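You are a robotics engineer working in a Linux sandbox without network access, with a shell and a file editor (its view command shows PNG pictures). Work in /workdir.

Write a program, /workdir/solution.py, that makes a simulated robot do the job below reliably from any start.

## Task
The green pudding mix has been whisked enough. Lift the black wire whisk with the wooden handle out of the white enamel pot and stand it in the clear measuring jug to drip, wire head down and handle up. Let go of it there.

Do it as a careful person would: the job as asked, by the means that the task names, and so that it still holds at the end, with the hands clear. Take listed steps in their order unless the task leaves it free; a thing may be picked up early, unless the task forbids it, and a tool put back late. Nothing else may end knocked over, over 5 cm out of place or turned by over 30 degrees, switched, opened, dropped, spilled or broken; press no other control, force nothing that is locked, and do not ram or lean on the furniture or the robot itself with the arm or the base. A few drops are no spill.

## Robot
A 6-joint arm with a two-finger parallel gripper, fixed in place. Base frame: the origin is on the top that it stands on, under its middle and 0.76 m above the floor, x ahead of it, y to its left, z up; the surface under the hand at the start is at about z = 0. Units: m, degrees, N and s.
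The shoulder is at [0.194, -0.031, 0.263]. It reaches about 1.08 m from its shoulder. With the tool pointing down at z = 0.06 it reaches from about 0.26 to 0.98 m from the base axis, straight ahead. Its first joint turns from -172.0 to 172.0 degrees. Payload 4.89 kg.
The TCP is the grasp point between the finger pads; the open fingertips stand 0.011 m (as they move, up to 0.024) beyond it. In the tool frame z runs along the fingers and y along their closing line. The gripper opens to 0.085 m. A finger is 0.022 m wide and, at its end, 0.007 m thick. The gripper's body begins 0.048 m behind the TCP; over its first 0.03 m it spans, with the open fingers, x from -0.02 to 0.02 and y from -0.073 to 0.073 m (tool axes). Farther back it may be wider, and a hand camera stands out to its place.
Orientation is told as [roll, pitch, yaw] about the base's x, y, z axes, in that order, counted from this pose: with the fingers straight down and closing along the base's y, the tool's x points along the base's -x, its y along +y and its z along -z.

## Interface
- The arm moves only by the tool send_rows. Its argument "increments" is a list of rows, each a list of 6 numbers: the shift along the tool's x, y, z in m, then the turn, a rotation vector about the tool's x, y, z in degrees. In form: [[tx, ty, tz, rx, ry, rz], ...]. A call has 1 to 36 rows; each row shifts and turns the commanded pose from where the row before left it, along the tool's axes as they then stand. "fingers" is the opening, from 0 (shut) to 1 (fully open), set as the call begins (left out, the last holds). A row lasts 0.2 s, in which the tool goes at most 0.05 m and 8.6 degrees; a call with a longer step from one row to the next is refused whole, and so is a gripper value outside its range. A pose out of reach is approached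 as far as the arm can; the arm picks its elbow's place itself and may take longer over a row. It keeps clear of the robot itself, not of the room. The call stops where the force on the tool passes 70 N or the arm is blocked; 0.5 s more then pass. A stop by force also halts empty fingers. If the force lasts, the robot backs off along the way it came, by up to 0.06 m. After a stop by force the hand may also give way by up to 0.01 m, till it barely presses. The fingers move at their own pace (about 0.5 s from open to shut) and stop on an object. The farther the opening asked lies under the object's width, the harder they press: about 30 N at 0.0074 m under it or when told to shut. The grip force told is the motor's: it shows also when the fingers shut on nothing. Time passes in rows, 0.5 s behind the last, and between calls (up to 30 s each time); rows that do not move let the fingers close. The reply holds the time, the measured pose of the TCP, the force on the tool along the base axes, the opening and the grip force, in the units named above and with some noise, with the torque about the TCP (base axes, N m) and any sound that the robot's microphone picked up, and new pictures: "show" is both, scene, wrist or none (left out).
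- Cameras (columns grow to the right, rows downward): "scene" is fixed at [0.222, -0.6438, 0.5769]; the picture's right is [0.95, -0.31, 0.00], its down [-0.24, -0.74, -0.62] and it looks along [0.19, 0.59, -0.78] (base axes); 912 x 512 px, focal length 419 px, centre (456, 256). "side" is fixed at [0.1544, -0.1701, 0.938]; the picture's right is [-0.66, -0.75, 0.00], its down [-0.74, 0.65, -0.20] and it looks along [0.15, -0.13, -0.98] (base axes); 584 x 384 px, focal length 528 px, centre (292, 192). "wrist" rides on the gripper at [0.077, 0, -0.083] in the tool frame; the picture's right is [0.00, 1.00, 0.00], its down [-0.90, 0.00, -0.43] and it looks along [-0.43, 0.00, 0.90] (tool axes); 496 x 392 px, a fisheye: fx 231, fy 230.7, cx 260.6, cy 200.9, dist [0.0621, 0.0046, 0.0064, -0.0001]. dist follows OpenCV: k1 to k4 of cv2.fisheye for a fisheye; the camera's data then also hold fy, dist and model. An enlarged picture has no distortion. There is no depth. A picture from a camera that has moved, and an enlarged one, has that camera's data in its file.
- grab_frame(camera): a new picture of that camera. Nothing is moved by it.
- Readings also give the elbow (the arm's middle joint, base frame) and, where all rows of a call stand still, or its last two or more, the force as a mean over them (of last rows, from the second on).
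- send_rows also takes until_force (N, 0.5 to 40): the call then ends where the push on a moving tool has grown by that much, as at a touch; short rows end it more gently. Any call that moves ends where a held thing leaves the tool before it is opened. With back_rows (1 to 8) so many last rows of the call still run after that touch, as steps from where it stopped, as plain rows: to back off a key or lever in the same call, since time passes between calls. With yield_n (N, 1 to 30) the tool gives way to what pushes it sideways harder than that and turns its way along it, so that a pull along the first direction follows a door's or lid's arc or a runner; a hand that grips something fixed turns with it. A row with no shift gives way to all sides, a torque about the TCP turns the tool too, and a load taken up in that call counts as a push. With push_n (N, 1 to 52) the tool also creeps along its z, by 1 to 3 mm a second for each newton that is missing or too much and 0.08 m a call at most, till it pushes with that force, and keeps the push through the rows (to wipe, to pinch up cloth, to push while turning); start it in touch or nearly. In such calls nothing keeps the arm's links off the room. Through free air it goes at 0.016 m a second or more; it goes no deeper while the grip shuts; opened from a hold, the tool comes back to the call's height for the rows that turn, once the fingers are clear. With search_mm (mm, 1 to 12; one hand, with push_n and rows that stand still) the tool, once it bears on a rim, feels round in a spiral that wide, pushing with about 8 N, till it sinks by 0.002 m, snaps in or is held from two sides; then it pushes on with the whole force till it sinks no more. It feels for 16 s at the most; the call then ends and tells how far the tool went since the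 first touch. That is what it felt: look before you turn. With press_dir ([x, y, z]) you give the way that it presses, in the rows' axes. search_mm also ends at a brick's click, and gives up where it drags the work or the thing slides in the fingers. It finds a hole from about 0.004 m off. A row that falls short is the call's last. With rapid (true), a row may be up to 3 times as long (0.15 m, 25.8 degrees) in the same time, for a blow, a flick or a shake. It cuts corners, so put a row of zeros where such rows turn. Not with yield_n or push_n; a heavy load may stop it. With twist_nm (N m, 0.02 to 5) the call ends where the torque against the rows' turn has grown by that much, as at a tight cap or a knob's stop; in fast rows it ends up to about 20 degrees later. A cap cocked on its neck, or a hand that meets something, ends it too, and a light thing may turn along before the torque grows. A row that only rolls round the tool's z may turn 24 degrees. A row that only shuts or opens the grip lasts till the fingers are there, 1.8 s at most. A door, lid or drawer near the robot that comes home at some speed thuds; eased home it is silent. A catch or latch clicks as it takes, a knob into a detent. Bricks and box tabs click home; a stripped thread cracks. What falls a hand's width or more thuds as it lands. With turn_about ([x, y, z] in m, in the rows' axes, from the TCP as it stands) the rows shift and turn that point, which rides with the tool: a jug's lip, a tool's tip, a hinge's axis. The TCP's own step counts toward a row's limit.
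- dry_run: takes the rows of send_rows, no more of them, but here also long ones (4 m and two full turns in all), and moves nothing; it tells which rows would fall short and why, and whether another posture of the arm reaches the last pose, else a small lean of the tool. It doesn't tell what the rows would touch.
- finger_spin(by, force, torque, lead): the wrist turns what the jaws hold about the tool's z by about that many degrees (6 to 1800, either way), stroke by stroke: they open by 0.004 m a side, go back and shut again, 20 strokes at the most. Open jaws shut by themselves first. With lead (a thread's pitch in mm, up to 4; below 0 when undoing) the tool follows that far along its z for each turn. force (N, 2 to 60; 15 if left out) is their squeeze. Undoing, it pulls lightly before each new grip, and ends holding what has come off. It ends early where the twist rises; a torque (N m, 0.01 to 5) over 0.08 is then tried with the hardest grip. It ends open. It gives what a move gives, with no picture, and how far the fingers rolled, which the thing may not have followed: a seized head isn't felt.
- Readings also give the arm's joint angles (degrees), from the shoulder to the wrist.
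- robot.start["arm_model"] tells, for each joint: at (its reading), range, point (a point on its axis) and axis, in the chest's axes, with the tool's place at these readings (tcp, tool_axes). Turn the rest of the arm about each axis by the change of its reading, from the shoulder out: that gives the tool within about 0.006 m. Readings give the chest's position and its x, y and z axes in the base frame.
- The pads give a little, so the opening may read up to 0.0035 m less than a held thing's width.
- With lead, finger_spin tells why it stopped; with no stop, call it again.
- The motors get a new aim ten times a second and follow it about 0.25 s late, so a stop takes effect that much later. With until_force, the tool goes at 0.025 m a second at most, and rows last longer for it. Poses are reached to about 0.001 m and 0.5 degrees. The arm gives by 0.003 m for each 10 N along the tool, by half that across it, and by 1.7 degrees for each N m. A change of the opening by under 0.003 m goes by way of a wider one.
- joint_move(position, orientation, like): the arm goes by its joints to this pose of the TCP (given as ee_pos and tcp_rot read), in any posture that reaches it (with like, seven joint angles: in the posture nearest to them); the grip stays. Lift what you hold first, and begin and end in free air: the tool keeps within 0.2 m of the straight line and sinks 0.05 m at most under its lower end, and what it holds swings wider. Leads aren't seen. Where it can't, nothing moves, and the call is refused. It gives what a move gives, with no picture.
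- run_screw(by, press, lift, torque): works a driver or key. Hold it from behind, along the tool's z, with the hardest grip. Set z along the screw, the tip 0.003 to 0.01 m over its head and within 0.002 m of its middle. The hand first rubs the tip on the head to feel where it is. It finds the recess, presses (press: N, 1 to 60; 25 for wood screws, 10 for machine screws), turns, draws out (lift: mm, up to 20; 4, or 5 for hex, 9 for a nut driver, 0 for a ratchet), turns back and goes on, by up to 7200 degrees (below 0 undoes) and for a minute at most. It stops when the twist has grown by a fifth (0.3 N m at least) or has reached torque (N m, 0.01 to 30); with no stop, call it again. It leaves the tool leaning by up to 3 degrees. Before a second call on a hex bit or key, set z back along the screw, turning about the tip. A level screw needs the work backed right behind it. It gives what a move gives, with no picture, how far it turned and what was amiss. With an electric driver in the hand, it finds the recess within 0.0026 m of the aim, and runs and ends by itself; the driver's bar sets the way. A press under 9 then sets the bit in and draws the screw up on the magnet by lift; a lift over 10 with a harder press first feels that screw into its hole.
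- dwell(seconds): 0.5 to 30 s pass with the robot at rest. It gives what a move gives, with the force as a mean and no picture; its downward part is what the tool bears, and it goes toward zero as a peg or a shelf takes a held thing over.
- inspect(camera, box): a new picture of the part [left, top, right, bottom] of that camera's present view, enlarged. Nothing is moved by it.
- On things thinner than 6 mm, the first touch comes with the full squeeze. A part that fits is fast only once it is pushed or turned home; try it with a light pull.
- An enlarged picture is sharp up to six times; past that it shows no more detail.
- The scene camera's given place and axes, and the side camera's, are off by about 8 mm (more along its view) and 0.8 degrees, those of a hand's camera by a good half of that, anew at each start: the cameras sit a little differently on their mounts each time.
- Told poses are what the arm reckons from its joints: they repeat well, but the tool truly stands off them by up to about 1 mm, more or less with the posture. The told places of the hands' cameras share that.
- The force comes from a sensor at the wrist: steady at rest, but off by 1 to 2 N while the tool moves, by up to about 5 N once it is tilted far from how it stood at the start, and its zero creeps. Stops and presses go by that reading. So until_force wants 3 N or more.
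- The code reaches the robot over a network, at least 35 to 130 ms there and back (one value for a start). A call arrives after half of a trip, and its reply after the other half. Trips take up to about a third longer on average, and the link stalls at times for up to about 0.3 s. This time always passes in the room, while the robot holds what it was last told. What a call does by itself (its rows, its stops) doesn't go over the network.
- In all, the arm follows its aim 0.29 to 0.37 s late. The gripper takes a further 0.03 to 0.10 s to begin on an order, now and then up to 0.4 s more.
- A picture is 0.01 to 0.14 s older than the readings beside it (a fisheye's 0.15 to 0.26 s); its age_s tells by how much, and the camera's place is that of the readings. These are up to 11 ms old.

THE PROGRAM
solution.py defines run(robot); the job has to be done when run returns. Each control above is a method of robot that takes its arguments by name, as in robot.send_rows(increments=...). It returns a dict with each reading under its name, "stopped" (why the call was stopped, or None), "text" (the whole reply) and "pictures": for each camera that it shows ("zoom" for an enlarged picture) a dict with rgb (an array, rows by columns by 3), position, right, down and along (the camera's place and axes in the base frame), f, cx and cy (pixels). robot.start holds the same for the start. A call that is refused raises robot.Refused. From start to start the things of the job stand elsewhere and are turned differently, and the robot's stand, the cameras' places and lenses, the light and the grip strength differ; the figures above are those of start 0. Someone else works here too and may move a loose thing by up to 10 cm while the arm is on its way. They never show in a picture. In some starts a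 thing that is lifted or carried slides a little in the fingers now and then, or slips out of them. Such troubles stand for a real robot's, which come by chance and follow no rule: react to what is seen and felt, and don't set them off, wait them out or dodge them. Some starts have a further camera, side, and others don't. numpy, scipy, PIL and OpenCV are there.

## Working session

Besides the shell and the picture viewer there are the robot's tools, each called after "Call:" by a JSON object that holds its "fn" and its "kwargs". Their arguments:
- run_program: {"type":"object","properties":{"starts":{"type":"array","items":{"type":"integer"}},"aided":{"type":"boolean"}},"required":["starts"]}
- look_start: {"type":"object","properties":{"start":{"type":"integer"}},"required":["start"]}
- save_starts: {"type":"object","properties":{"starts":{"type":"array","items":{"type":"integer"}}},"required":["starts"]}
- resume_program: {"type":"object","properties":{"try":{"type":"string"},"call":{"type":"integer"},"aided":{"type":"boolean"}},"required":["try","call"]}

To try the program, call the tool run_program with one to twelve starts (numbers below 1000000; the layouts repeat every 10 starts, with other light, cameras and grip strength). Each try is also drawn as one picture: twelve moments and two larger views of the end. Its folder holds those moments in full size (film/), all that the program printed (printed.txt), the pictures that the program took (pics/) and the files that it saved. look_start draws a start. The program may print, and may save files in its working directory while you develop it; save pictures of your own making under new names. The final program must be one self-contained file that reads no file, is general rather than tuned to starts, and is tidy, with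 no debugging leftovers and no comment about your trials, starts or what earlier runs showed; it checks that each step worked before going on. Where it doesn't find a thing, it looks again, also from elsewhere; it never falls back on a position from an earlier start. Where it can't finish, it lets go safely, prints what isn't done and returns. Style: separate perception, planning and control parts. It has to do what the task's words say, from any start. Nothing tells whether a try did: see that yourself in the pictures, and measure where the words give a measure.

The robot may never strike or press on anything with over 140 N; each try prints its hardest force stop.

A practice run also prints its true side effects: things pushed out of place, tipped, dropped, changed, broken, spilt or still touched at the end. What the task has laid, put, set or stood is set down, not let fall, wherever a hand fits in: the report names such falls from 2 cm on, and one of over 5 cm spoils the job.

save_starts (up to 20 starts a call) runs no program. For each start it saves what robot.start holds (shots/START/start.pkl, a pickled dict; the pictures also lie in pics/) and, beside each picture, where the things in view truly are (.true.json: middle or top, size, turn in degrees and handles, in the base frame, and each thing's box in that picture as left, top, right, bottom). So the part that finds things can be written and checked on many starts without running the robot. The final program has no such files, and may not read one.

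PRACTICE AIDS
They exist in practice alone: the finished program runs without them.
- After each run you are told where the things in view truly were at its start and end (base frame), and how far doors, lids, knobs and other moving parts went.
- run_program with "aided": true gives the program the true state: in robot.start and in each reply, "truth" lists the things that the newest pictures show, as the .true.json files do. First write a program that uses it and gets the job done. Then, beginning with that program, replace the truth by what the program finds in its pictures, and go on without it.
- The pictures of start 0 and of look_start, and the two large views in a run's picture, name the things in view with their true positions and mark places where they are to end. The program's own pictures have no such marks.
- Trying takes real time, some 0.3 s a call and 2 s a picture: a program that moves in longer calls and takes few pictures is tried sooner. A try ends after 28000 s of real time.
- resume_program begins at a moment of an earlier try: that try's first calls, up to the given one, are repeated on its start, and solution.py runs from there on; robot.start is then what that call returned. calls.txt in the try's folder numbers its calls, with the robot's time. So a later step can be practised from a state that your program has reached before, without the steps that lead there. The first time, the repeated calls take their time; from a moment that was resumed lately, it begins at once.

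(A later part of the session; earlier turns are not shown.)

```bash
cd /workdir/dev && cat p1_whisk.py
```

```text
def wooden_bars(view):
    """The two ends and the half width, in pixels, of each long wood-coloured patch."""
    depth = cv2.distanceTransform((view.wood > 0.25).astype(np.uint8), cv2.DIST_L2, 5)
    depth[view.value < 15] = 0.0
    bars = []
    for _ in range(14):
        peak = np.unravel_index(depth.argmax(), depth.shape)
        half = depth[peak]
        if half < 2.2:
            break
        labels = ndimage.label(depth > 0.5 * half, np.ones((3, 3)))[0]
        core = labels == labels[peak]
        pixels = np.argwhere(core)[:, ::-1] + 0.5
        middle = pixels.mean(axis=0)
        direction = np.linalg.svd(pixels - middle, full_matrices=False)[2][0]
        spread = (pixels - middle) @ direction
        reach = np.array([spread.min() - 0.5 * half, spread.max() + 0.5 * half])
        if np.ptp(reach) > 2.8 * half:
            bars.append((middle + reach[:, None] * direction, np.percentile(depth[core], 92) + 0.5))
        depth[ndimage.maximum_filter(core, size=2 * int(half) + 1)] = 0.0
    return bars


def resting_whisks(view, ends, half):
    """For either end as the butt, the whisk that fits a bar, its head best resting low."""
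    sideways = unit((ends[1] - ends[0])[::-1] * [1, -1]) * half
    width = np.linalg.norm(np.diff(view.rays(ends.mean(axis=0) + [sideways, -sideways]), axis=0))
    first, second = view.rays(ends)
    sight, length = unit(first + second), np.linalg.norm(first - second)
    stretch, slope = (grid.reshape(-1, 1) for grid in np.meshgrid(np.linspace(-0.4, 0.4, 81),
                                                                  np.linspace(-1.3, 1.3, 101)))
    distance = 2 * HANDLE_RADIUS / width * np.exp(stretch)
    span = HANDLE_LENGTH * np.cos(slope) + 2 * HANDLE_END_RADIUS * np.abs(np.sin(slope))
    shape_misfit = ((stretch / (0.05 + 1.0 / half)) ** 2
                    + (np.log(span / distance / length) / (0.02 + 0.3 / half)) ** 2)[:, 0]
    for across in (first - second, second - first):
        axes = np.cos(slope) * unit(across) + np.sin(slope) * sight
        whisks = Whisk(view.position + distance * sight + HANDLE_LENGTH / 2 * axes, axes)
        raised = whisks.head[:, 2] - HEAD_RADIUS - 0.008
        misfit = (shape_misfit + np.minimum((raised / 0.015) ** 2, 5.0 + (raised / 0.06) ** 2)
                  + (np.minimum(whisks.butt[:, 2] - HANDLE_RADIUS, 0.0) / 0.015) ** 2
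                  + 9.0 * (raised < -0.04))
        best = misfit.argmin()
        if misfit[best] < 10.0:
            yield Whisk(whisks.butt[best], axes[best])


def wire_evidence(view, whisk):
    """How much of the way from the handle to the head is crossed by thin black lines."""
    distances = np.linspace(HANDLE_LENGTH + 0.015, WHISK_LENGTH - HEAD_FROM_TIP, 24)
    centres = whisk.along(distances[:, None])
    sideways = unit(np.cross(whisk.axis, centres - view.position))
    radii = np.linspace(0.012, HEAD_RADIUS, len(centres))[:, None, None]
    across = np.linspace(-1.0, 1.0, 61)[:, None]
    pixels = view.project(centres[:, None] + radii * across * sideways[:, None])
    value = view.sample(view.rgb.max(axis=2), pixels) + 6.0
    darkness = 1.0 - value / ndimage.grey_closing(value, size=(1, 25))
    return np.mean(darkness.max(axis=1) * view.shows(pixels).all(axis=1))


def handle_outline(whisk, eye):
    """Points on the handle's outline as seen from the eye, and the outward direction at each."""
    to_eye = eye - whisk.butt
    height = to_eye @ whisk.axis
    near = to_eye - height * whisk.axis
    cosine = min(HANDLE_RADIUS / np.linalg.norm(near), 0.9)
    near = unit(near)
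    side = np.cross(whisk.axis, near)
    spine = whisk.along(np.linspace(0.008, HANDLE_LENGTH - 0.008, 20)[:, None])
    points, outward = [], []
    for sign in (1.0, -1.0):
        radial = cosine * near + sign * np.sqrt(1.0 - cosine ** 2) * side
        points.append(spine + HANDLE_RADIUS * radial)
        outward.append(np.tile(radial, (len(spine), 1)))
    arc = np.linspace(-0.5, 0.5, 7)[:, None]
    for distance, sign in ((0.0, 1.0), (HANDLE_LENGTH, -1.0)):
        facing = sign * (height + distance) > 0.0
        radial = np.cos(arc) * (-near if facing else near) + np.sin(arc) * side
        points.append(whisk.along(distance) + HANDLE_END_RADIUS * radial)
        view_ray = unit(whisk.along(distance) - eye)
        outward.append(np.tile(sign * (whisk.axis - (whisk.axis @ view_ray) * view_ray), (len(arc), 1)))
    return np.vstack(points), unit(np.vstack(outward))


def find_edges(view, whisk, reach):
    """Where the wood ends, within reach of each outline point: pixel, normal and weight."""
    points, outward = handle_outline(whisk, view.position)
    pixels = view.project(points)
    normals = unit(view.project(points + 0.001 * outward) - pixels)
    lengthwise = np.abs(outward @ whisk.axis) > 0.1
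    limit = np.maximum(np.where(lengthwise, 2.5, 1.0) * reach / view.pixel_size(points), 2.0)[:, None]
    steps = np.arange(-2 * int(limit.max() + 6), 2 * int(limit.max() + 6) + 1) / 2.0
    lines = pixels[:, None] + steps[:, None] * normals[:, None]
    light = ndimage.gaussian_filter1d(view.sample(view.rgb ** 1.6, lines), 1.4, axis=1, order=1)
    change = np.linalg.norm(light, axis=2)
    contrast = change / (view.sample(view.value, lines) + 25.0) ** 1.6
    wood = ndimage.uniform_filter1d(view.sample(view.wood, lines), 5, axis=1)
    ending = np.clip(np.roll(wood, 6, axis=1) - 0.8 * np.roll(wood, -6, axis=1), 0.0, 0.5) * 2.0
    is_peak = change >= ndimage.maximum_filter1d(change, 3, axis=1)
    usable = is_peak & (np.abs(steps) <= limit) & view.shows(lines, margin=5.0)
    merit = usable * ending * contrast / (contrast + 0.02) * (1.0 - 0.3 * np.abs(steps) / limit)
    rows, best = np.arange(len(points)), np.clip(merit.argmax(axis=1), 1, len(steps) - 2)
    before, at, after = (change[rows, best + shift] for shift in (-1, 0, 1))
    offset = steps[best] + np.clip(0.25 * (after - before) / (2 * at - before - after + 1e-6), -0.5, 0.5)
    return pixels + offset[:, None] * normals, normals, merit[rows, best]


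def fit_handle(view, guess, reaches=(0.010, 0.005, 0.0025, 0.0015), grip=None):
    """The whisk near the guess whose handle fits the edges, and the share of them that agree.

    With grip, the pose of the hand that holds it, the part in the fingers' shadow is left out,
    and the handle mainly swings and slides between the pads.
    """
    anchor = grip.p if grip else guess.along(HANDLE_LENGTH / 2)
    from_butt = (guess.butt - anchor) @ guess.axis
    sideways = unit(np.cross(guess.axis, anchor - view.position))
    frame = np.array([np.cross(sideways, guess.axis), sideways, guess.axis])
    play = np.array([U_PLAY, 0.002, 0.02, 0.3, 0.03] if grip else [0.05, 0.05, 0.05, 0.5, 0.5])

    def varied(x):
        axis = unit(guess.axis + x[3:] @ frame[:2])
        return Whisk(guess.along(from_butt) + x[:3] @ frame + from_butt * axis, axis)

    def errors(x):
        outline = view.project(handle_outline(varied(x), view.position)[0])
        return np.sum((outline - edges) * normals, axis=1)

    x = np.zeros(5)
    for reach in reaches:
        points = handle_outline(varied(x), view.position)[0]
        in_sight = view.shows(view.project(points), 5.0)
        if grip:
            in_sight &= (points - grip.p) @ grip.R[:, 2] > PAD_REACH
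        edges, normals, weights = find_edges(view, varied(x), reach)
        weights, slack = weights * in_sight, max(0.4, 0.1 * reach / view.pixel_size(anchor))
        x = optimize.least_squares(
            lambda x: np.r_[slack * np.arcsinh(errors(x) / slack) * weights, x / play], x,
            x_scale=0.01, max_nfev=25).x
    tolerance = max(0.7, 0.0008 / view.pixel_size(anchor))
    agreeing = (np.abs(errors(x)) < tolerance) & (weights > 0.15)
    return varied(x), agreeing.sum() / max(in_sight.sum(), 20)


def whisk_sightings(view):
    """(score from 0 to 1, roughly placed whisk) for all that could be the whisk at rest."""
    for ends, half in wooden_bars(view):
        length = np.linalg.norm(ends[1] - ends[0])
        fill = view.sample(view.wood, np.linspace(*ends, 30)[None]).mean()
        clarity = min(length / 40.0, 1.0) * min(length / half / 7.0, 1.0) * min(fill / 0.6, 1.0)
        for whisk in resting_whisks(view, ends, half) if clarity > 0.2 else ():
            fitted, agreement = fit_handle(view, whisk, (0.006, 0.003))
            yield clarity * agreement * wire_evidence(view, fitted), whisk


def sight_whisk(views):
    """The whisk, roughly placed by the view that shows it best, or None."""
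    sightings = [sighting for view in views for sighting in whisk_sightings(view)]
    return max([(0.34, None)] + sightings, key=lambda sighting: sighting[0])[1]
```

```bash
cd /workdir/dev && cat p1_jug.py p1_eyes.py
```

```text
class LevelPicture:
    """A square of a level plane as a view shows it: where its edges run and its colours fade."""

    STEP = 0.002

    def __init__(self, view, z, around, reach):
        marks = np.arange(-reach, reach, self.STEP)
        x, y = np.meshgrid(around[0] + marks, around[1] + marks)
        self.points = np.dstack([x, y, np.full_like(x, z)])
        pixels = view.project(self.points)
        steep = unit(view.position - self.points)[..., 2] > 0.35
        seen = view.shows(pixels) & steep & (view.sample(view.value, pixels) > 8.0)
        self.seen = ndimage.minimum_filter(seen, 5).astype(np.float32)

        slopes = self._slopes(view.sample(view.rgb, pixels), 0.6)
        double = ndimage.gaussian_filter(np.sum(slopes * slopes, axis=2), 0.8)
        power = ndimage.gaussian_filter(np.sum(np.abs(slopes) ** 2, axis=2), 0.8)
        grain = np.percentile(np.r_[power[self.seen > 0], 1.0], 30) + 1.0
        crest = np.minimum(power / (ndimage.gaussian_filter(power, 2.5) + grain), 1.3)
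        self.edge_strength = self.seen * crest * np.abs(double) / (power + grain)
        self.edge_normal = np.angle(double) / 2

        colourfulness = np.linalg.norm(view.tint - 0.5 * view.cast - GREY_TINT, axis=2)
        slopes = self._slopes(view.sample(colourfulness.astype(np.float32), pixels), 0.8)
        self.colouring = self.seen * slopes / np.hypot(np.abs(slopes), 0.1)

    @staticmethod
    def _slopes(image, blur):
        image = cv2.GaussianBlur(image, (0, 0), blur)
        return cv2.Sobel(image, -1, 1, 0) + 1j * cv2.Sobel(image, -1, 0, 1)

    def _round_mean(self, field, radius, order):
        """Mean over a circle round each place of the part of a field that turns with the circle."""
        half = int(radius / self.STEP) + 4
        y, x = np.mgrid[-half:half + 1, -half:half + 1]
        ring = np.exp(-0.5 * ((np.hypot(x, y) - radius / self.STEP) / 0.8) ** 2)
        kernel = ring / ring.sum() * np.exp(1j * order * np.arctan2(y, x))
        return sum(cv2.filter2D(part(field).astype(np.float32), -1, part(kernel),
                                borderType=cv2.BORDER_CONSTANT) for part in (np.real, np.imag))

    def circle_edges(self, radius):
        """For each place: how much of a circle round it runs along an edge."""
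        return sum(self._round_mean(self.edge_strength * np.exp(1j * order * self.edge_normal),
                                    radius, order) for order in (2, 4, 6)) / 3

    def circle_veil(self, radius):
        """For each place: how much of a circle round it has paler colours inside than outside."""
        return self._round_mean(self.colouring, radius, 1)

    def stroke_edges(self, start, end):
        """How much of the line between two points runs along an edge."""
        cells = (np.linspace(start, end, 12)[None, :, :2] - self.points[0, 0, :2]) / self.STEP
        rows, columns = np.clip(np.round(cells[0].T[::-1]).astype(int), 0, len(self.points) - 1)
        off = self.edge_normal[rows, columns] - np.radians(bearing(end - start) + 90.0)
        return np.mean(self.edge_strength[rows, columns] * (np.cos(2 * off) + np.cos(4 * off))) / 2


def jug_scores(view, around, reach):
    """Places on the counter, and how well the jug's rim and floor show over each of them."""
    rim = LevelPicture(view, JUG_HEIGHT, around, reach + JUG_RIM_RADIUS)
    floor = LevelPicture(view, JUG_FLOOR, around, reach + JUG_RIM_RADIUS)
    scores = (0.45 * rim.circle_edges(JUG_RIM_RADIUS) + 0.15 * rim.circle_veil(JUG_RIM_RADIUS)
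              + 0.4 * ndimage.maximum_filter(floor.circle_edges(JUG_BASE_RADIUS), 3))
    places = rim.points * [1, 1, 0]
    return places, scores * (np.abs(places - at_height(around, 0.0)).max(axis=2) < reach)


def locate_jug(view, around, reach, least):
    """The jug's exact place in one view of the hand camera, if it shows well enough."""
    places, scores = jug_scores(view, around, reach)
    best = np.unravel_index(scores.argmax(), scores.shape)
    return places[best] if scores[best] > least else None


def sight_jug(views, around, reach, ruled_out=()):
    """The jug's rough place by all views together, or None."""
    total = 0.0
    for view in views:
        places, scores = jug_scores(view, around, reach)
        total = total + np.maximum(ndimage.maximum_filter(scores, 11) - 0.15, 0.0)
    for place in ruled_out:
        total[np.linalg.norm(places - place, axis=2) < 0.05] = 0.0
    best = np.unravel_index(ndimage.gaussian_filter(total, 3).argmax(), total.shape)
    return places[best] if total[best] > 0.25 else None


def spout_bearing(view, centre):
    """Which way the spout points, from its two flanks and the sides of the handle opposite."""
    rim = LevelPicture(view, JUG_HEIGHT - 0.003, centre, JUG_HANDLE_REACH + 0.01)

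    def evidence(spout):
        ahead, total = heading(spout), 0.0
        for sign in (1, -1):
            side = centre + sign * JUG_HANDLE_WIDTH / 2 * heading(spout + 90)
            total += rim.stroke_edges(side - (JUG_RIM_RADIUS + 0.005) * ahead,
                                      side - (JUG_HANDLE_REACH - 0.01) * ahead)
            total += rim.stroke_edges(centre + JUG_RIM_RADIUS * 1.04 * heading(spout + sign * 22),
                                      centre + JUG_SPOUT_REACH * heading(spout + sign * 3))
        return total

    return max(range(-180, 180, 3), key=evidence)


class Eyes:
    """Takes the pictures and measures the whisk in them."""

    def __init__(self, robot):
        self.robot = robot
        self.fixed_cameras = [name for name in robot.start["pictures"] if name != "wrist"]
        self.pad_sights, self.offset = [], np.zeros(3)

    def _picture(self, camera):
        return self.robot.grab_frame(camera=camera)["pictures"][camera]

    def fixed_views(self):
        return [View(self._picture(camera)) for camera in self.fixed_cameras]

    def wrist_view(self, pose, gap):
        picture = self._picture("wrist")
        if len(self.pad_sights) < 3 and gap > FULL_OPENING - 0.002:
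            self.pad_sights.append((View(picture), pose))
            self.offset = mount_offset(self.pad_sights)
        return View(picture, self.offset)

    def _closely(self, view, whisk, grip=None):
        """The whisk fitted anew in an enlarged picture of its handle, or None."""
        start = 0.0 if grip is None else (whisk.butt - grip.p) @ whisk.axis + PAD_REACH
        ends = view.project(whisk.along(np.array([[start], [HANDLE_LENGTH]])))
        margin = 4 * HANDLE_RADIUS / view.pixel_size(whisk.along(HANDLE_LENGTH))
        side = int(np.clip(np.abs(ends[1] - ends[0]).max() + margin, 90, view.size.min()))
        corner = np.clip(ends.mean(axis=0) - side / 2, 0, view.size - side).astype(int)
        reply = self.robot.inspect(camera="wrist", box=[*corner.tolist(), *(corner + side).tolist()])
        return View(reply["pictures"]["zoom"], whole=view)

    def resting_whisk(self, view, expected):
        """The whisk where it is expected or wherever else the view shows it, or None."""
        guesses = [expected] + [whisk for score, whisk in whisk_sightings(view) if score > 0.25]
        fits = [fit_handle(view, guess) for guess in guesses]
        scores = [agreement * min(wire_evidence(view, whisk), 0.5) for whisk, agreement in fits]
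        best = int(np.argmax(scores + 0.03 * (np.arange(len(fits)) == 0)))
        if scores[best] < 0.18:
            return None
        whisk, agreement = fit_handle(self._closely(view, fits[best][0]), fits[best][0], (0.004, 0.002, 0.001))
        return whisk if agreement > 0.4 else None

    def held_whisk(self, view, grip, held):
        """The whisk as it now sits in the fingers, in the tool frame, or None."""
        whisk, agreement = fit_handle(view, held.carried_by(grip), grip=grip)
        close = self._closely(view, whisk, grip)
        swung = whisk.seen_from(grip)
        whisk, agreement = fit_handle(close, whisk, (0.004, 0.002, 0.001), grip)
        return whisk.seen_from(grip) if agreement > 0.5 else None
```

```bash
cd /workdir/dev && cat p2_plan.py p3_hand.py
```

```text
# ---------------------------------------------------------------------------------------
# Planning
# ---------------------------------------------------------------------------------------

Scene = namedtuple("Scene", "pot jug")       # where they stand, or None if not known

STAND_LOW = np.array([-0.135, -0.225, 0.0])  # the robot's own plate and camera pole
STAND_HIGH = np.array([0.160, 0.150, 0.102])
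POLE = np.array([-0.085, -0.175, 0.0])
POLE_RADIUS = 0.03
CAMERA_IN_TOOL = np.array([0.077, 0.0, -0.083])
CAMERA_AXIS = np.array([-0.43, 0.0, 0.90])
PALM_DEPTH = 0.048
PAD_CORNERS = np.array(list(product((-0.011, 0.011), (-0.02, 0.02), (PAD_REACH,))))

CLUTTER_HEIGHT = 0.21                        # cartons and bottles on the counter
TRAVEL_HEIGHT = 0.32
VIEW_HEIGHT = 0.42                           # of the hand camera
ENTRY_HEIGHT = JUG_HEIGHT + 0.03             # of the whisk's tip
CARRY_HEIGHT = ENTRY_HEIGHT + HEAD_FROM_TIP  # of its head
APPROACH = 0.09
RETREAT = 0.11
REST_LEAN = 16.0                             # nearly touches the rim of the jug


class Arm:
    """Kinematics of the arm in its elbow-up posture, and its room to move."""

    def __init__(self, start):
        model = start["arm_model"]
        points = np.delete(np.array(model["point"]), 2, axis=0)
        axes = unit(np.delete(np.array(model["axis"]), 2, axis=0))
        across = axes[1]
        self.low, self.high = np.delete(np.array(model["range"]), 2, axis=0).T
        self.shoulder = points[0] + UP * start["chest position"][2]
        self.upper = np.linalg.norm(np.cross(points[2] - points[1], across))
        self.fore = np.linalg.norm(np.cross(points[3] - points[2], across))
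        self.side = (points[5] - points[0]) @ across
        self.wrist = abs((points[5] - points[4]) @ axes[4])
        self.tool = (np.array(model["tcp"]) - points[4]) @ axes[5]

    def solve(self, poses):
        """Joint angles (NaN out of reach) and the points and axes of the links."""
        p = np.array([pose.p for pose in poses])
        R = np.array([pose.R for pose in poses])
        z = R[:, :, 2]
        wrist = p - self.tool * z
        rel = wrist - self.shoulder
        with np.errstate(invalid="ignore"):
            pan = (np.arctan2(rel[:, 1], rel[:, 0])
                   - np.arcsin(self.side / np.hypot(rel[:, 0], rel[:, 1])))
            ahead = np.stack([np.cos(pan), np.sin(pan), 0 * pan], axis=1)
            across = np.cross(UP, ahead)
            out = unit(np.cross(z, across))
            pitch = np.arctan2(-out[:, 2], np.sum(out * ahead, axis=1))
            fore_end = rel - self.wrist * out - self.side * across
            r, h = np.sum(fore_end * ahead, axis=1), fore_end[:, 2]
            bend = np.arccos((r * r + h * h - self.upper ** 2 - self.fore ** 2)
                             / (2 * self.upper * self.fore))
        lift = np.arctan2(r, h) - np.arctan2(self.fore * np.sin(bend),
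                                             self.upper + self.fore * np.cos(bend))
        swing = np.arccos(np.clip(np.sum(z * across, axis=1), -1, 1))
        roll = np.arctan2(-np.sum(R[:, :, 1] * out, axis=1), -np.sum(R[:, :, 0] * out, axis=1))
        q = np.degrees(np.stack([pan, lift, bend, lift + bend - pitch, swing, -roll], axis=1))
        q[:, 0] = wrap(q[:, 0])
        elbow = self.upper * (ahead * np.sin(lift)[:, None] + UP * np.cos(lift)[:, None])
        links = dict(p=p, R=R, wrist=wrist, out=out, across=across,
                     elbow=self.shoulder + elbow, fore_end=self.shoulder + fore_end)
        return q, links

    def angles(self, pose):
        return self.solve([pose])[0][0]

    def orientation(self, q):
        return (turn(UP, q[0]) @ turn([0, 1, 0], q[1] + q[2] - q[3])
                @ turn([-1, 0, 0], q[4] - 90.0) @ turn(-UP, q[5]) @ TOOL_DOWN)

    def rate(self, poses, scene, held=None):
        """Cost of a path: 0 with ample room, infinite where it cannot be followed."""
        q, links = self.solve(poses)
        if np.isnan(q).any() or np.abs(np.diff(q, axis=0)).max(initial=0.0) > 90.0:
            return np.inf
        slack = np.minimum(q - self.low, self.high - q).min(axis=0)
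        slack[1] = min(slack[1], q[:, 1].min() + 40.0)       # elbow swung out behind the stand
        slack[2] = min(slack[2], q[:, 2].min() - 12.0)       # arm stretched straight
        slack[4] = min(slack[4], q[:, 4].min() - 15.0, 165.0 - q[:, 4].max())
        body, surroundings, lowest = self._room(links, scene, held)
        if slack.min() < 2.0 or body < 0.0 or surroundings < 0.0:
            return np.inf
        return (np.sum(np.maximum(0.0, 1.0 - slack / 14.0) ** 2)
                + 3.0 * max(0.0, 1.0 - body / 0.05) ** 2
                + 3.0 * max(0.0, 1.0 - surroundings / 0.03) ** 2
                + max(0.0, CLUTTER_HEIGHT + 0.02 - lowest) / 0.03)

    def _room(self, links, scene, held):
        """Least gaps to the robot itself and to the surroundings; the wrist's lowest point."""
        p, R, wrist, out = links["p"], links["R"], links["wrist"], links["out"]
        across, elbow, fore_end = links["across"], links["elbow"], links["fore_end"]
        housings = [(fore_end + t * across, 0.047) for t in (-0.02, 0.05)]
        housings += [(wrist - t * out, 0.047) for t in (0.125, 0.06, 0.0)]
        housings += [(wrist + t * R[:, :, 2], 0.045) for t in (-0.025, 0.05, 0.09)]
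        hand = [(p + R @ np.array(centre), radius) for centre, radius in (
            ((0, 0, -0.12), 0.062), ((0, 0, -0.08), 0.04), (CAMERA_IN_TOOL, 0.035),
            ((0, 0.05, -0.05), 0.025), ((0, -0.05, -0.05), 0.025))]
        load = [] if held is None else [(p + R @ held.head, HEAD_RADIUS + 0.01),
                                        (p + R @ held.along(0.15), 0.02)]
        foot, offset = self.shoulder * [1, 1, 0], self.side * across
        pole = (POLE, POLE + 1.5 * UP, POLE_RADIUS)
        trunk = [(foot, self.shoulder + 0.02 * UP, 0.066), pole,
                 (self.shoulder, self.shoulder + 1.15 * offset, 0.066),
                 (self.shoulder + offset, elbow + offset, 0.055)]
        upper = [(self.shoulder + offset + t * (elbow - self.shoulder), 0.062)
                 for t in (0.0, 0.3, 0.6, 1.0)] + [(elbow, 0.062)]
        body = min(gap_to_rods(housings + hand + load, trunk), gap_to_rods(upper, [pole]),
                   gap_to_rods(hand + load, [(elbow, fore_end, 0.042)]))

        centres, radii = stack_balls(housings + hand)
        beside = np.maximum(np.maximum(STAND_LOW - centres, centres - STAND_HIGH), 0.0)
        gaps = [centres[..., 2], np.linalg.norm(beside, axis=-1)]
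        if scene.pot is not None:
            gaps.append(gap_to_drum(centres, scene.pot, POT_RADIUS, POT_HEIGHT))
        if scene.jug is not None:
            gaps.append(gap_to_drum(centres, scene.jug.centre, JUG_RIM_RADIUS + 0.01, JUG_HEIGHT))
            grip = scene.jug.centre - heading(scene.jug.spout) * (JUG_HANDLE_REACH - 0.025)
            gaps.append(gap_to_drum(centres, grip, 0.03, JUG_HEIGHT - 0.01))
        lowest = min(centre[:, 2].min() - radius for centre, radius in housings[:5])
        return body, (np.min(gaps, axis=0) - radii).min(), lowest


def stack_balls(balls):
    return np.array([centre for centre, _ in balls]), np.array([[radius] for _, radius in balls])


def gap_to_rods(balls, rods):
    centres, radii = stack_balls(balls)
    gaps = []
    for a, b, radius in rods:
        t = np.sum((centres - a) * (b - a), axis=-1) / np.sum((b - a) ** 2, axis=-1)
        nearest = a + np.clip(t, 0.0, 1.0)[..., None] * (b - a)
        gaps.append((np.linalg.norm(centres - nearest, axis=-1) - radii - radius).min())
    return min(gaps)


def gap_to_drum(points, centre, radius, height):
    beside = np.hypot(points[..., 0] - centre[0], points[..., 1] - centre[1]) - radius
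    return np.hypot(np.maximum(beside, 0.0), np.maximum(points[..., 2] - height, 0.0))


def straight(a, b, pivot=np.zeros(3), steps=8):
    """Poses from a to b along which the pivot, a point of the tool, goes in a straight line."""
    rotation = a.turn_to(b)
    path = []
    for t in np.linspace(0.0, 1.0, steps + 1):
        R = a.R @ Rotation.from_rotvec(t * rotation, degrees=True).as_matrix()
        path.append(Pose((1 - t) * a.point(pivot) + t * b.point(pivot) - R @ pivot, R))
    return path


def swept(arm, a, b, bow, pivot=np.zeros(3), steps=16):
    """Poses from a to b, turning as the joints allow.

    With bow 0 the pivot goes in a straight line, with bow 1 in an arc round the robot.
    """
    qa, qb = arm.solve([a, b])[0]
    if np.isnan(qa).any() or np.isnan(qb).any():
        return straight(a, b, pivot, steps)
    first, last = a.point(pivot) - arm.shoulder, b.point(pivot) - arm.shoulder
    path = []
    for t in np.linspace(0.0, 1.0, steps + 1):
        line = (1 - t) * first + t * last
        radius = (1 - t) * np.hypot(*first[:2]) + t * np.hypot(*last[:2])
        arc = at_height(radius * heading((1 - t) * bearing(first) + t * bearing(last)), line[2])
        R = arm.orientation((1 - t) * qa + t * qb)
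        path.append(Pose(arm.shoulder + (1 - bow) * line + bow * arc - R @ pivot, R))
    return path


def cheapest(options):
    """The (cost, plan) of least cost; the plan is None if none is feasible."""
    cost, plan = min(options, key=lambda option: option[0], default=(np.inf, None))
    return (cost, plan) if np.isfinite(cost) else (np.inf, None)


def plan_travel(arm, a, b, scene, held=None):
    """A level way between two poses in free air."""
    pivot = np.zeros(3) if held is None else held.head
    options = []
    for bow in (0.0, 0.5, 1.0, 1.5):
        path = swept(arm, a, b, bow, pivot)
        options.append((arm.rate(path, scene, held) + 0.3 * bow, path))
        if options[-1][0] < 0.3 * bow + 0.15:
            break
    return cheapest(options)


def looking_down(yaw):
    return turn(UP, yaw) @ TOOL_DOWN


def plan_view(arm, here, target, height, scene, held=None, yaw=None):
    """A way to hold the hand camera over a target, with the fingers out of its view."""
    options = []
    for choice, aside in product(range(-180, 180, 15), (0.02, 0.09)):
        R = looking_down(choice)
        goal = Pose(at_height(target - aside * heading(choice), height) - R @ CAMERA_IN_TOOL, R)
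        wanted = arm.angles(here)[5] - arm.angles(goal)[5] if yaw is None else wrap(choice - yaw)
        options.append((arm.rate([goal], scene, held) + abs(wanted) / 200.0 + 3.0 * aside, goal))
    options = sorted((option for option in options if np.isfinite(option[0])), key=lambda o: o[0])
    ways = [(cost, plan_travel(arm, here, goal, scene, held)) for cost, goal in options[:4]]
    return cheapest([(cost + way[0], way[1]) for cost, way in ways])[1]


def grasp_pose(whisk, slant, roll):
    """Grasp near the butt, the fingers at slant to the handle and the camera facing the head."""
    over = turn(whisk.axis, roll) @ unit(UP - whisk.axis * whisk.axis[2])
    sine, cosine = np.sin(np.radians(slant)), np.cos(np.radians(slant))
    z = -cosine * whisk.axis - sine * over
    x = -sine * whisk.axis + cosine * over
    room = PALM_DEPTH - 0.009 - HANDLE_RADIUS * sine
    from_butt = min(0.06, room / max(cosine, 0.1))
    grasp = Pose(whisk.along(from_butt), np.column_stack([x, np.cross(z, x), z]))
    lowest = min(grasp.point(corner)[2] for corner in PAD_CORNERS)
    return grasp.shifted(max(0.003 - lowest, 0.0) * UP)


def holding(held, head, yaw, lean):
    """The pose that puts the held whisk's head there, its handle leaning towards yaw."""
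    R = looking_down(yaw)
    wanted = UP * np.cos(np.radians(lean)) + heading(yaw) * np.sin(np.radians(lean))
    now = R @ held.axis
    R = turn(np.cross(now, wanted), angle_between(now, wanted)) @ R
    return Pose(head - R @ held.head, R)


def carrying_lean(held):
    """The lean of the whisk that leaves the tool upright, or nearly so."""
    return min(angle_between(held.axis, -UP), 50.0)


def plan_lift(arm, here, held, scene):
    """Up off its support, then turned head down with the head kept over the same spot."""
    whisk = held.carried_by(here)
    clear = here.shifted(0.03 * UP)
    options = []
    for swing, head_height in product((0, 15, -15, 30, -30, 60, -60), (0.26, CARRY_HEIGHT)):
        top = holding(held, at_height(whisk.head, head_height), bearing(whisk.axis) + swing,
                      carrying_lean(held))
        path = [here] + straight(clear, top, held.head)
        options.append((arm.rate(path, scene) + abs(swing) / 60.0 + 8.0 * (0.26 - head_height), path))
        if options[-1][0] < 0.2:
            break
    return cheapest(options)


def plan_grasp(arm, whisk, scene):
    """The grasp that suits the approach and the lift best.

    A small slant keeps the head in the hand camera's view and the tool nearly upright at the jug.
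    """
    on_counter = whisk.butt[2] < 0.06
    rolls = (0, 10, -10) if on_counter else (0, 12, -12, 25, -25, 40, -40)
    options = []
    for slant, roll in product((26, 31, 36, 43, 50, 57, 64, 72, 80, 90), rolls):
        grasp = grasp_pose(whisk, slant, roll)
        tilt = angle_between(grasp.R[:, 2], -UP)
        if tilt < 48.0:
            cost = (slant - 26) / 15.0 + abs(roll) / 60.0 + max(0.0, tilt - 35.0) / 15.0
            way_in = straight(grasp.backed_off(APPROACH), grasp, steps=2)
            options.append((cost + arm.rate(way_in, scene), grasp))
    options = sorted((option for option in options if np.isfinite(option[0])), key=lambda o: o[0])
    return cheapest([(cost + 0.5 * plan_lift(arm, grasp, whisk.seen_from(grasp), scene)[0], grasp)
                     for cost, grasp in options[:10]])[1]


class Placing(namedtuple("Placing", "yaw lean_to first_lean stand_off")):
    """The hand's yaw at the jug and the bearing for the handle to lean in.

    The whisk arrives with first_lean and by stand_off beside the jug, so as not to hide it.
    """

    def beside(self, held, jug):
        head = at_height(jug.centre + self.stand_off, CARRY_HEIGHT + 0.01)
        return holding(held, head, self.yaw, self.first_lean)

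    def upright(self, held, jug, tip_height):
        return holding(held, at_height(jug.centre, tip_height + HEAD_FROM_TIP), self.yaw, 0.0)

    def leaned(self, held, upright, lean=REST_LEAN):
        R = turn(np.cross(UP, heading(self.lean_to)), lean) @ upright.R
        return Pose(upright.point(held.head) - R @ held.head, R)

    def stages(self, held, jug):
        poses = [self.upright(held, jug, z) for z in (ENTRY_HEIGHT, 0.08, 0.0)]
        resting = self.leaned(held, poses[-1])
        return poses + [resting, resting.backed_off(RETREAT)]


def view_angle(pose, point):
    """How far from the middle of the hand camera's picture a point lies."""
    return angle_between(pose.R @ CAMERA_AXIS, point - pose.point(CAMERA_IN_TOOL))


def plan_placing(arm, here, held, scene):
    """How to stand the whisk in the jug, and the way to the pose beside it.

    The handle best leans away from the hand, and onto neither the spout nor the jug's handle.
    """
    jug, roll, head = scene.jug, arm.angles(here)[5], held.carried_by(here).head
    options = []
    for yaw in range(-180, 180, 15):
        endings = []
        for aside in (0, 40, -40, 75, -75):
            from_spout = abs(wrap(yaw + aside - jug.spout))
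            cost = abs(aside) / 60.0 + 0.8 * (from_spout < 45.0) + 0.3 * (from_spout > 140.0)
            stages = Placing(yaw, yaw + aside, 0.0, 0.0).stages(held, jug)
            endings.append((cost + arm.rate(stages, scene), yaw + aside))
        ending_cost, lean_to = cheapest(endings)
        if lean_to is None:
            continue
        for share, side in product((1.0, 0.5), (90, -90, 130, -130, 180)):
            placing = Placing(yaw, lean_to, share * carrying_lean(held), 0.11 * heading(yaw + side))
            beside = placing.beside(held, jug)
            way_in = straight(beside, placing.upright(held, jug, ENTRY_HEIGHT), held.head, steps=3)
            cost = (arm.rate(way_in, scene, held) + abs(arm.angles(beside)[5] - roll) / 150.0
                    + max(0.0, view_angle(beside, at_height(jug.centre, JUG_HEIGHT)) - 32.0) / 10.0
                    + 2.0 * flat_distance(head, beside.point(held.head)) + 0.4 * (side == 180))
            if np.isfinite(cost):
                options.append((ending_cost + cost, placing, beside))
    options.sort(key=lambda option: option[0])
    ways = []
    for cost, placing, beside in options[:40]:
        if cost < cheapest(ways)[0]:
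            extra, way = plan_travel(arm, here, beside, scene, held)
            ways.append((cost + extra, (placing, way)))
    return cheapest(ways)[1]


# ---------------------------------------------------------------------------------------
# Control
# ---------------------------------------------------------------------------------------

ATTEMPTS = 8
MAX_ROWS = 36
ROW_TIME = 0.2


class Setback(Exception):
    """A step did not work out; the job is taken up again from what is seen then."""


class Hand:
    """Moves the tool along paths of poses and keeps the latest readings."""

    def __init__(self, robot):
        self.robot = robot
        self.reading = robot.start
        self.aim = self.pose

    @property
    def pose(self):
        R = Rotation.from_euler("xyz", self.reading["tcp_rot"], degrees=True).as_matrix()
        return Pose(np.array(self.reading["ee_pos"], float), R @ TOOL_DOWN)

    @property
    def gap(self):
        return self.reading["finger_gap"]

    def move(self, path, speed=0.2, until_force=None):
        """Follow the poses; tell whether the last one was reached without a stop."""
        options = {} if until_force is None else {"until_force": until_force}
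        for poses in self._timed([self.aim] + list(path), speed, eased=until_force is None):
            rows = [[*map(float, a.R.T @ (b.p - a.p)), *map(float, a.turn_to(b))]
                    for a, b in zip([self.aim] + poses, poses)]
            self.reading = self.robot.send_rows(increments=rows, **options)
            self.aim, pose = poses[-1], self.pose
            missed = max(np.linalg.norm(pose.p - self.aim.p) / 0.004,
                         np.linalg.norm(pose.turn_to(self.aim)) / 1.5)
            if self.reading["stopped"] or missed > 1.0:
                self.aim = pose
            if self.reading["stopped"] or missed > 2.5:
                return False
        return True

    def set_fingers(self, gap):
        self.reading = self.robot.send_rows(increments=[[0.0] * 6] * 3, fingers=gap / FULL_OPENING)

    def rest(self, seconds):
        self.reading = self.robot.dwell(seconds=seconds)

    @staticmethod
    def _timed(path, speed, eased):
        """The path cut into rows, as one list of poses for each call."""
        shift, twist = speed * ROW_TIME, min(7.0, 200.0 * speed * ROW_TIME)
        lengths = [max(np.linalg.norm(b.p - a.p) / shift, np.linalg.norm(a.turn_to(b)) / twist, 1e-6)
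                   for a, b in zip(path, path[1:])]
        marks = np.r_[0.0, np.cumsum(lengths)]
        calls = int(marks[-1] // (MAX_ROWS - 4)) + 1
        share = marks[-1] / calls
        ramp = [0.25, 0.5, 0.75] if eased else []
        rates = ramp + [1.0] * max(int(np.ceil(share - 2 * sum(ramp))), 0 if eased else 1) + ramp[::-1]
        for call in range(calls):
            poses = []
            for mark in share * (call + np.cumsum(rates) / sum(rates)):
                i = min(np.searchsorted(marks, mark, side="right") - 1, len(lengths) - 1)
                t, a, b = (mark - marks[i]) / lengths[i], path[i], path[i + 1]
                R = a.R @ Rotation.from_rotvec(t * a.turn_to(b), degrees=True).as_matrix()
                poses.append(Pose(a.p + t * (b.p - a.p), R))
            yield poses
```

```bash
cd /workdir/dev && cat p4_job.py tail_dev.py
```

```text
def stands_in(whisk, jug):
    return (whisk.elevation > 50.0 and whisk.head[2] < HEAD_FROM_TIP + 0.04
            and flat_distance(whisk.head, jug.centre) < JUG_BASE_RADIUS)


class Job:
    """The steps of the job, and what is known of the things between them."""

    def __init__(self, robot):
        self.hand, self.eyes, self.arm = Hand(robot), Eyes(robot), Arm(robot.start)
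        overview = View(robot.start["pictures"]["scene"])
        self.open_spaces = [0.4 * heading(bearing(place)) for place in
                            (overview.on_plane(overview.centre, 0.0), self.hand.pose.p)]
        self.pot = self.jug = None
        self.whisk = None            # where it was last seen at rest or let go
        self.held = None             # in the tool frame, while it is in the fingers
        self.way_out = None          # the path along which it was lifted

    @property
    def scene(self):
        return Scene(self.pot, self.jug)

    def attempt(self):
        """One go at the job from whatever state things are in."""
        self.rise()
        if self.held is None:
            self.find_whisk()
            self.find_jug()
            if stands_in(self.whisk, self.jug):
                return
            self.approach_whisk()
            self.pick_up()
        placing = self.bring_to_jug()
        self.lower_into_jug(placing)
        self.go(straight(self.hand.aim, placing.leaned(self.held, self.hand.aim), self.held.head), 0.04)
        self.let_go()
        self.check_result()

    # Moving

    def go(self, path, speed, until_force=None):
        if path is None:
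            raise Setback("there is no free way for the arm")
        arrived = self.hand.move(path, speed, until_force)
        self.check_grip()
        if not arrived:
            raise Setback("the hand was stopped on its way")

    def check_grip(self):
        if self.held is not None and abs(self.hand.gap - 2 * HANDLE_RADIUS) > 0.007:
            self.whisk, self.held = self.held.carried_by(self.hand.pose), None
            raise Setback("the whisk is not in the fingers")

    def rise(self):
        """Straight up until the hand and its load clear what stands on the counter."""
        here = self.hand.aim
        if self.held is not None:
            lack = CARRY_HEIGHT - here.point(self.held.head)[2]
        else:
            if self.hand.gap < FULL_OPENING - 0.002:
                self.hand.set_fingers(FULL_OPENING)
            lack = TRAVEL_HEIGHT + self.headroom - here.p[2]
        if lack > 0.005:
            self.hand.move([here.shifted(lack * UP)], 0.1)
            self.check_grip()

    @property
    def headroom(self):
        """Extra height for the empty hand while the whisk may be standing upright."""
        return 0.0 if self.whisk is None else float(np.clip(self.whisk.butt[2] - 0.18, 0.0, 0.1))

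    def look_down_on(self, place, yaw=None, speed=0.2):
        """Bring the hand camera over a place; tell whether the arm gets there."""
        self.rise()
        height = VIEW_HEIGHT + (self.headroom if self.held is None else 0.13)
        path = plan_view(self.arm, self.hand.aim, place, height, self.scene, self.held, yaw)
        if path is not None:
            self.go(path, speed)
        return path is not None

    # Looking

    def wrist_view(self):
        return self.eyes.wrist_view(self.hand.pose, self.hand.gap)

    def lookouts(self):
        """The views of all cameras, from here and then from one vantage point after another."""
        yield [self.wrist_view()] + self.eyes.fixed_views()
        known = [self.pot, self.jug and self.jug.centre]
        for place in [place for place in known if place is not None] + self.open_spaces:
            for aside in (120, -120):
                if self.look_down_on(place, bearing(place) + aside, 0.1):
                    yield [self.wrist_view()] + self.eyes.fixed_views()

    def find_whisk(self):
        for views in self.lookouts():
            rough = sight_whisk(views)
            if rough is None:
                continue
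            self.whisk = rough
            if self.look_down_on(rough.along(0.1), bearing(rough.axis)):
                seen = self.eyes.resting_whisk(self.wrist_view(), rough)
                if seen is not None:
                    return self.note_whisk(seen)
        raise Setback("the whisk is not to be seen")

    def note_whisk(self, whisk):
        self.whisk = whisk
        if self.way_out is None:
            self.pot = at_height(whisk.head, 0.0)

    def look_at_whisk(self):
        """Measure the resting whisk again; tell how far it is from where it was thought to be."""
        expected = self.whisk
        seen = self.eyes.resting_whisk(self.wrist_view(), expected)
        if seen is None:
            raise Setback("the whisk is no longer where it was")
        self.note_whisk(seen)
        return max(np.linalg.norm(seen.along(d) - expected.along(d)) for d in (0.0, 0.08))

    def find_jug(self):
        ruled_out = []
        for views in self.lookouts():
            rough = sight_jug(views, self.pot, 0.7, ruled_out)
            if rough is None:
                continue
            if self.look_down_on(rough):
                view = self.wrist_view()
                centre = locate_jug(view, rough, 0.14, 0.3)
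                if centre is not None:
                    self.jug = Jug(centre, spout_bearing(view, centre))
                    return
            ruled_out.append(rough)
        raise Setback("the jug is not to be seen")

    def jug_has_moved(self, view):
        """Check the jug's place in passing, and keep it up to date."""
        expected, tolerance = self.jug.centre, 0.012
        centre = locate_jug(view, expected, 0.13, 0.25)
        if centre is None:
            centre, tolerance = sight_jug(self.eyes.fixed_views(), expected, 0.13), 0.03
        moved = centre is not None and flat_distance(centre, expected) > tolerance
        if moved:
            self.jug = self.jug._replace(centre=centre)
        return moved

    def look_at_load(self):
        """Measure how the whisk sits in the fingers; the view is returned for further use."""
        view = self.wrist_view()
        seen = self.eyes.held_whisk(view, self.hand.pose, self.held)
        if seen is None:
            self.hand.rest(0.5)
            self.check_grip()
        else:
            self.held = seen
        return view

    # Taking the whisk

    def grasp(self):
        grasp = plan_grasp(self.arm, self.whisk, self.scene)
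        if grasp is None:
            raise Setback("the arm cannot get at the handle")
        return grasp

    def approach_whisk(self):
        """Go to a hand's width from the handle, and follow it if it is found to have moved."""
        for _ in range(4):
            ready = self.grasp().backed_off(APPROACH)
            above = Pose(at_height(ready.p, max(ready.p[2], 0.24 + self.headroom)), ready.R)
            self.go([self.hand.aim.shifted(max(above.p[2] - self.hand.aim.p[2], 0.0) * UP)], 0.1)
            way = plan_travel(self.arm, self.hand.aim, above, self.scene)[1]
            self.go(way and way + [ready], 0.15)
            shift = self.look_at_whisk()
            if not self.jug_has_moved(self.wrist_view()) and shift < 0.02:
                return
        raise Setback("the whisk does not stay put")

    def pick_up(self):
        grasp = self.grasp()
        self.go([grasp.backed_off(APPROACH - 0.02)], 0.08)
        self.go([grasp], 0.025, until_force=5.0)
        if self.look_at_whisk() > 0.012:
            raise Setback("the handle is not between the fingers")
        self.hand.set_fingers(0.0)
        self.held = self.whisk.seen_from(self.hand.aim)
        self.check_grip()
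        self.way_out = plan_lift(self.arm, self.hand.aim, self.held, self.scene)[1]
        self.go(self.way_out, 0.1)
        self.look_at_load()

    # Standing it in the jug

    def bring_to_jug(self):
        """Carry the whisk to where the jug shows beside it, and measure both there."""
        for _ in range(4):
            plan = plan_placing(self.arm, self.hand.aim, self.held, self.scene)
            if plan is None:
                raise Setback("the arm cannot get the whisk into the jug")
            placing, way = plan
            self.go(way, 0.13)
            view, expected = self.look_at_load(), self.jug.centre
            centre = locate_jug(view, expected, 0.15, 0.3)
            if centre is None:
                self.find_jug()
            elif flat_distance(centre, expected) > 0.015:
                self.jug = Jug(centre, spout_bearing(view, centre))
            else:
                self.jug = self.jug._replace(centre=centre)
                return placing
        raise Setback("the jug does not stay put")

    def lower_into_jug(self, placing):
        """Down the middle of the jug until the tip touches its floor, then just off it."""
        def upright(tip_height):
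            return straight(self.hand.aim, placing.upright(self.held, self.jug, tip_height), self.held.head)

        def check():
            if self.jug_has_moved(self.look_at_load()):
                raise Setback("the jug has been moved")

        self.go(upright(ENTRY_HEIGHT), 0.08)
        check()
        self.go(upright(ENTRY_HEIGHT), 0.05)
        self.go(upright(0.05), 0.025, until_force=4.0)
        check()
        self.go(upright(0.03), 0.025, until_force=4.0)
        untouched = self.hand.move(upright(-0.015), 0.012, until_force=3.0)
        self.check_grip()
        check()
        if untouched or abs(self.held.carried_by(self.hand.pose).tip[2] - JUG_FLOOR) > 0.015:
            raise Setback("the whisk did not come to rest on the floor of the jug")
        self.go([self.hand.aim.shifted(0.002 * UP)], 0.03)

    def let_go(self):
        self.whisk, self.held = self.held.carried_by(self.hand.pose), None
        self.hand.set_fingers(0.04)
        self.hand.set_fingers(FULL_OPENING)
        self.hand.move([self.hand.aim.backed_off(RETREAT)], 0.06)

    def check_result(self):
        view = self.wrist_view()
        self.jug_has_moved(view)
        seen = self.eyes.resting_whisk(view, self.whisk)
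        if seen is None or not stands_in(seen, self.jug):
            raise Setback("the whisk is not seen standing in the jug")

    def give_up(self):
        """Put a held whisk back where it was lifted from, and take the hand away."""
        if self.held is not None and self.way_out is not None:
            way = plan_travel(self.arm, self.hand.aim, self.way_out[-1], self.scene, self.held)[1]
            if way is not None:
                self.hand.move(way, 0.1)
                self.hand.move(self.way_out[::-1], 0.025, until_force=3.0)
            else:
                self.hand.move([self.hand.aim.shifted(-0.3 * UP)], 0.025, until_force=3.0)
        if self.held is not None:
            self.let_go()
        self.rise()


def run(robot):
    job = Job(robot)
    for _ in range(ATTEMPTS):
        try:
            job.attempt()
            print("Done: the whisk stands in the jug, head down, and the hand is clear.")
            return
        except (Setback, robot.Refused) as trouble:
            print(f"Setback: {trouble}.")
    try:
        job.give_up()
    except (Setback, robot.Refused) as trouble:
        print(f"Setback: {trouble}.")
    print("Not done: the whisk has not been stood in the jug.")


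import pickle, sys, traceback, time
class Spy:
    def __init__(self, robot):
        self.r = robot; self.Refused = robot.Refused; self.start = robot.start; self.known = {}; self.n = 0
        self.log = open('dev.log', 'w'); self.job = None; self.note(robot.start, 'start')
    def say(self, *a): print(*a, file=self.log, flush=True)
    def where(self):
        names = [f.name for f in traceback.extract_stack() if f.name in ('find_whisk','find_jug','approach_whisk','pick_up','bring_to_jug','lower_into_jug','check_result','let_go','give_up','rise')]
        return names[0] if names else 'attempt'
    def note(self, r, tag):
        seen = [t['name'] for t in r.get('truth') or []]
        for t in r.get('truth') or []: self.known[t['name']] = t
        j = self.job
        state = j and dict(pose=tuple(j.hand.pose), gap=j.hand.gap, offset=j.eyes.offset, held=j.held and tuple(j.held), whisk=j.whisk and tuple(j.whisk), jug=j.jug and tuple(j.jug))
        pickle.dump(dict(r, known=dict(self.known), seen=seen, tag=tag, state=state), open(f'{self.n:02d}_{tag}.pkl', 'wb')); self.n += 1
    def grab_frame(self, camera):
        r = self.r.grab_frame(camera=camera); self.note(r, f'{self.where()}_{camera}'); return r
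    def inspect(self, **k):
        r = self.r.inspect(**k); self.note(r, f'{self.where()}_zoom'); return r
    def dwell(self, **k): return self.r.dwell(**k)
    def send_rows(self, **k):
        r = HOOK(self, k) if HOOK else self.r.send_rows(**k)
        sound = [l for l in r['text'].split('\n') if 'sound' in l or 'heard' in l]
        self.say('  move', self.where(), len(k['increments']), 't', r['time'], r['ee_pos'], 'F', r['wrist_force'], 'gap', r['finger_gap'], r['stopped'] or '', sound or '')
        return r
HOOK = None
plain_run = run
def run(robot):
    spy = Spy(robot); g = globals(); init = Job.__init__
    def new_init(self, r): init(self, r); spy.job = self
    Job.__init__ = new_init
    def mm(v): return (1e3 * np.asarray(v)).round(1).tolist()
    def werr(w):
        t = spy.known.get('whisk')
        return None if w is None else ('elev %.1f' % w.elevation, t and mm(w.along(0.149) - t['centre']), t and (t['centre'], t['yaw'], t['tilt']))
    def jerr(c):
        t = spy.known.get('jug')
        return None if c is None else (c[:2].round(3).tolist(), t and mm((c - t['top'])[:2]))
    def wrap_fn(owner, name, show):
        f = owner[name] if isinstance(owner, dict) else getattr(owner, name)
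        def h(*a, **k):
            t = time.process_time(); out = f(*a, **k); spy.say(f'{spy.n - 1:02d}', name, '%.1fs' % (time.process_time() - t), show(out, *a)); return out
        owner.__setitem__(name, h) if isinstance(owner, dict) else setattr(owner, name, h)
    wrap_fn(Eyes, 'resting_whisk', lambda o, *a: werr(o))
    wrap_fn(Eyes, 'held_whisk', lambda o, e, v, pose, held: o and (mm(o.butt), 'slant %.1f' % angle_between(o.axis, -UP), 'tip', mm(o.tip), werr(o.carried_by(pose))[:2]))
    wrap_fn(g, 'sight_whisk', lambda o, *a: werr(o))
    wrap_fn(g, 'sight_jug', lambda o, *a: jerr(o))
    wrap_fn(g, 'locate_jug', lambda o, *a: jerr(o))
    wrap_fn(g, 'mount_offset', lambda o, *a: mm(o))
    wrap_fn(g, 'plan_placing', lambda o, *a: o and o[0])
    def say(*a, **k):
        if 'file' not in k: spy.say('PRINT', *a)
        sys.modules['builtins'].print(*a, **k)
    g['print'] = say
    plain_run(spy)
```

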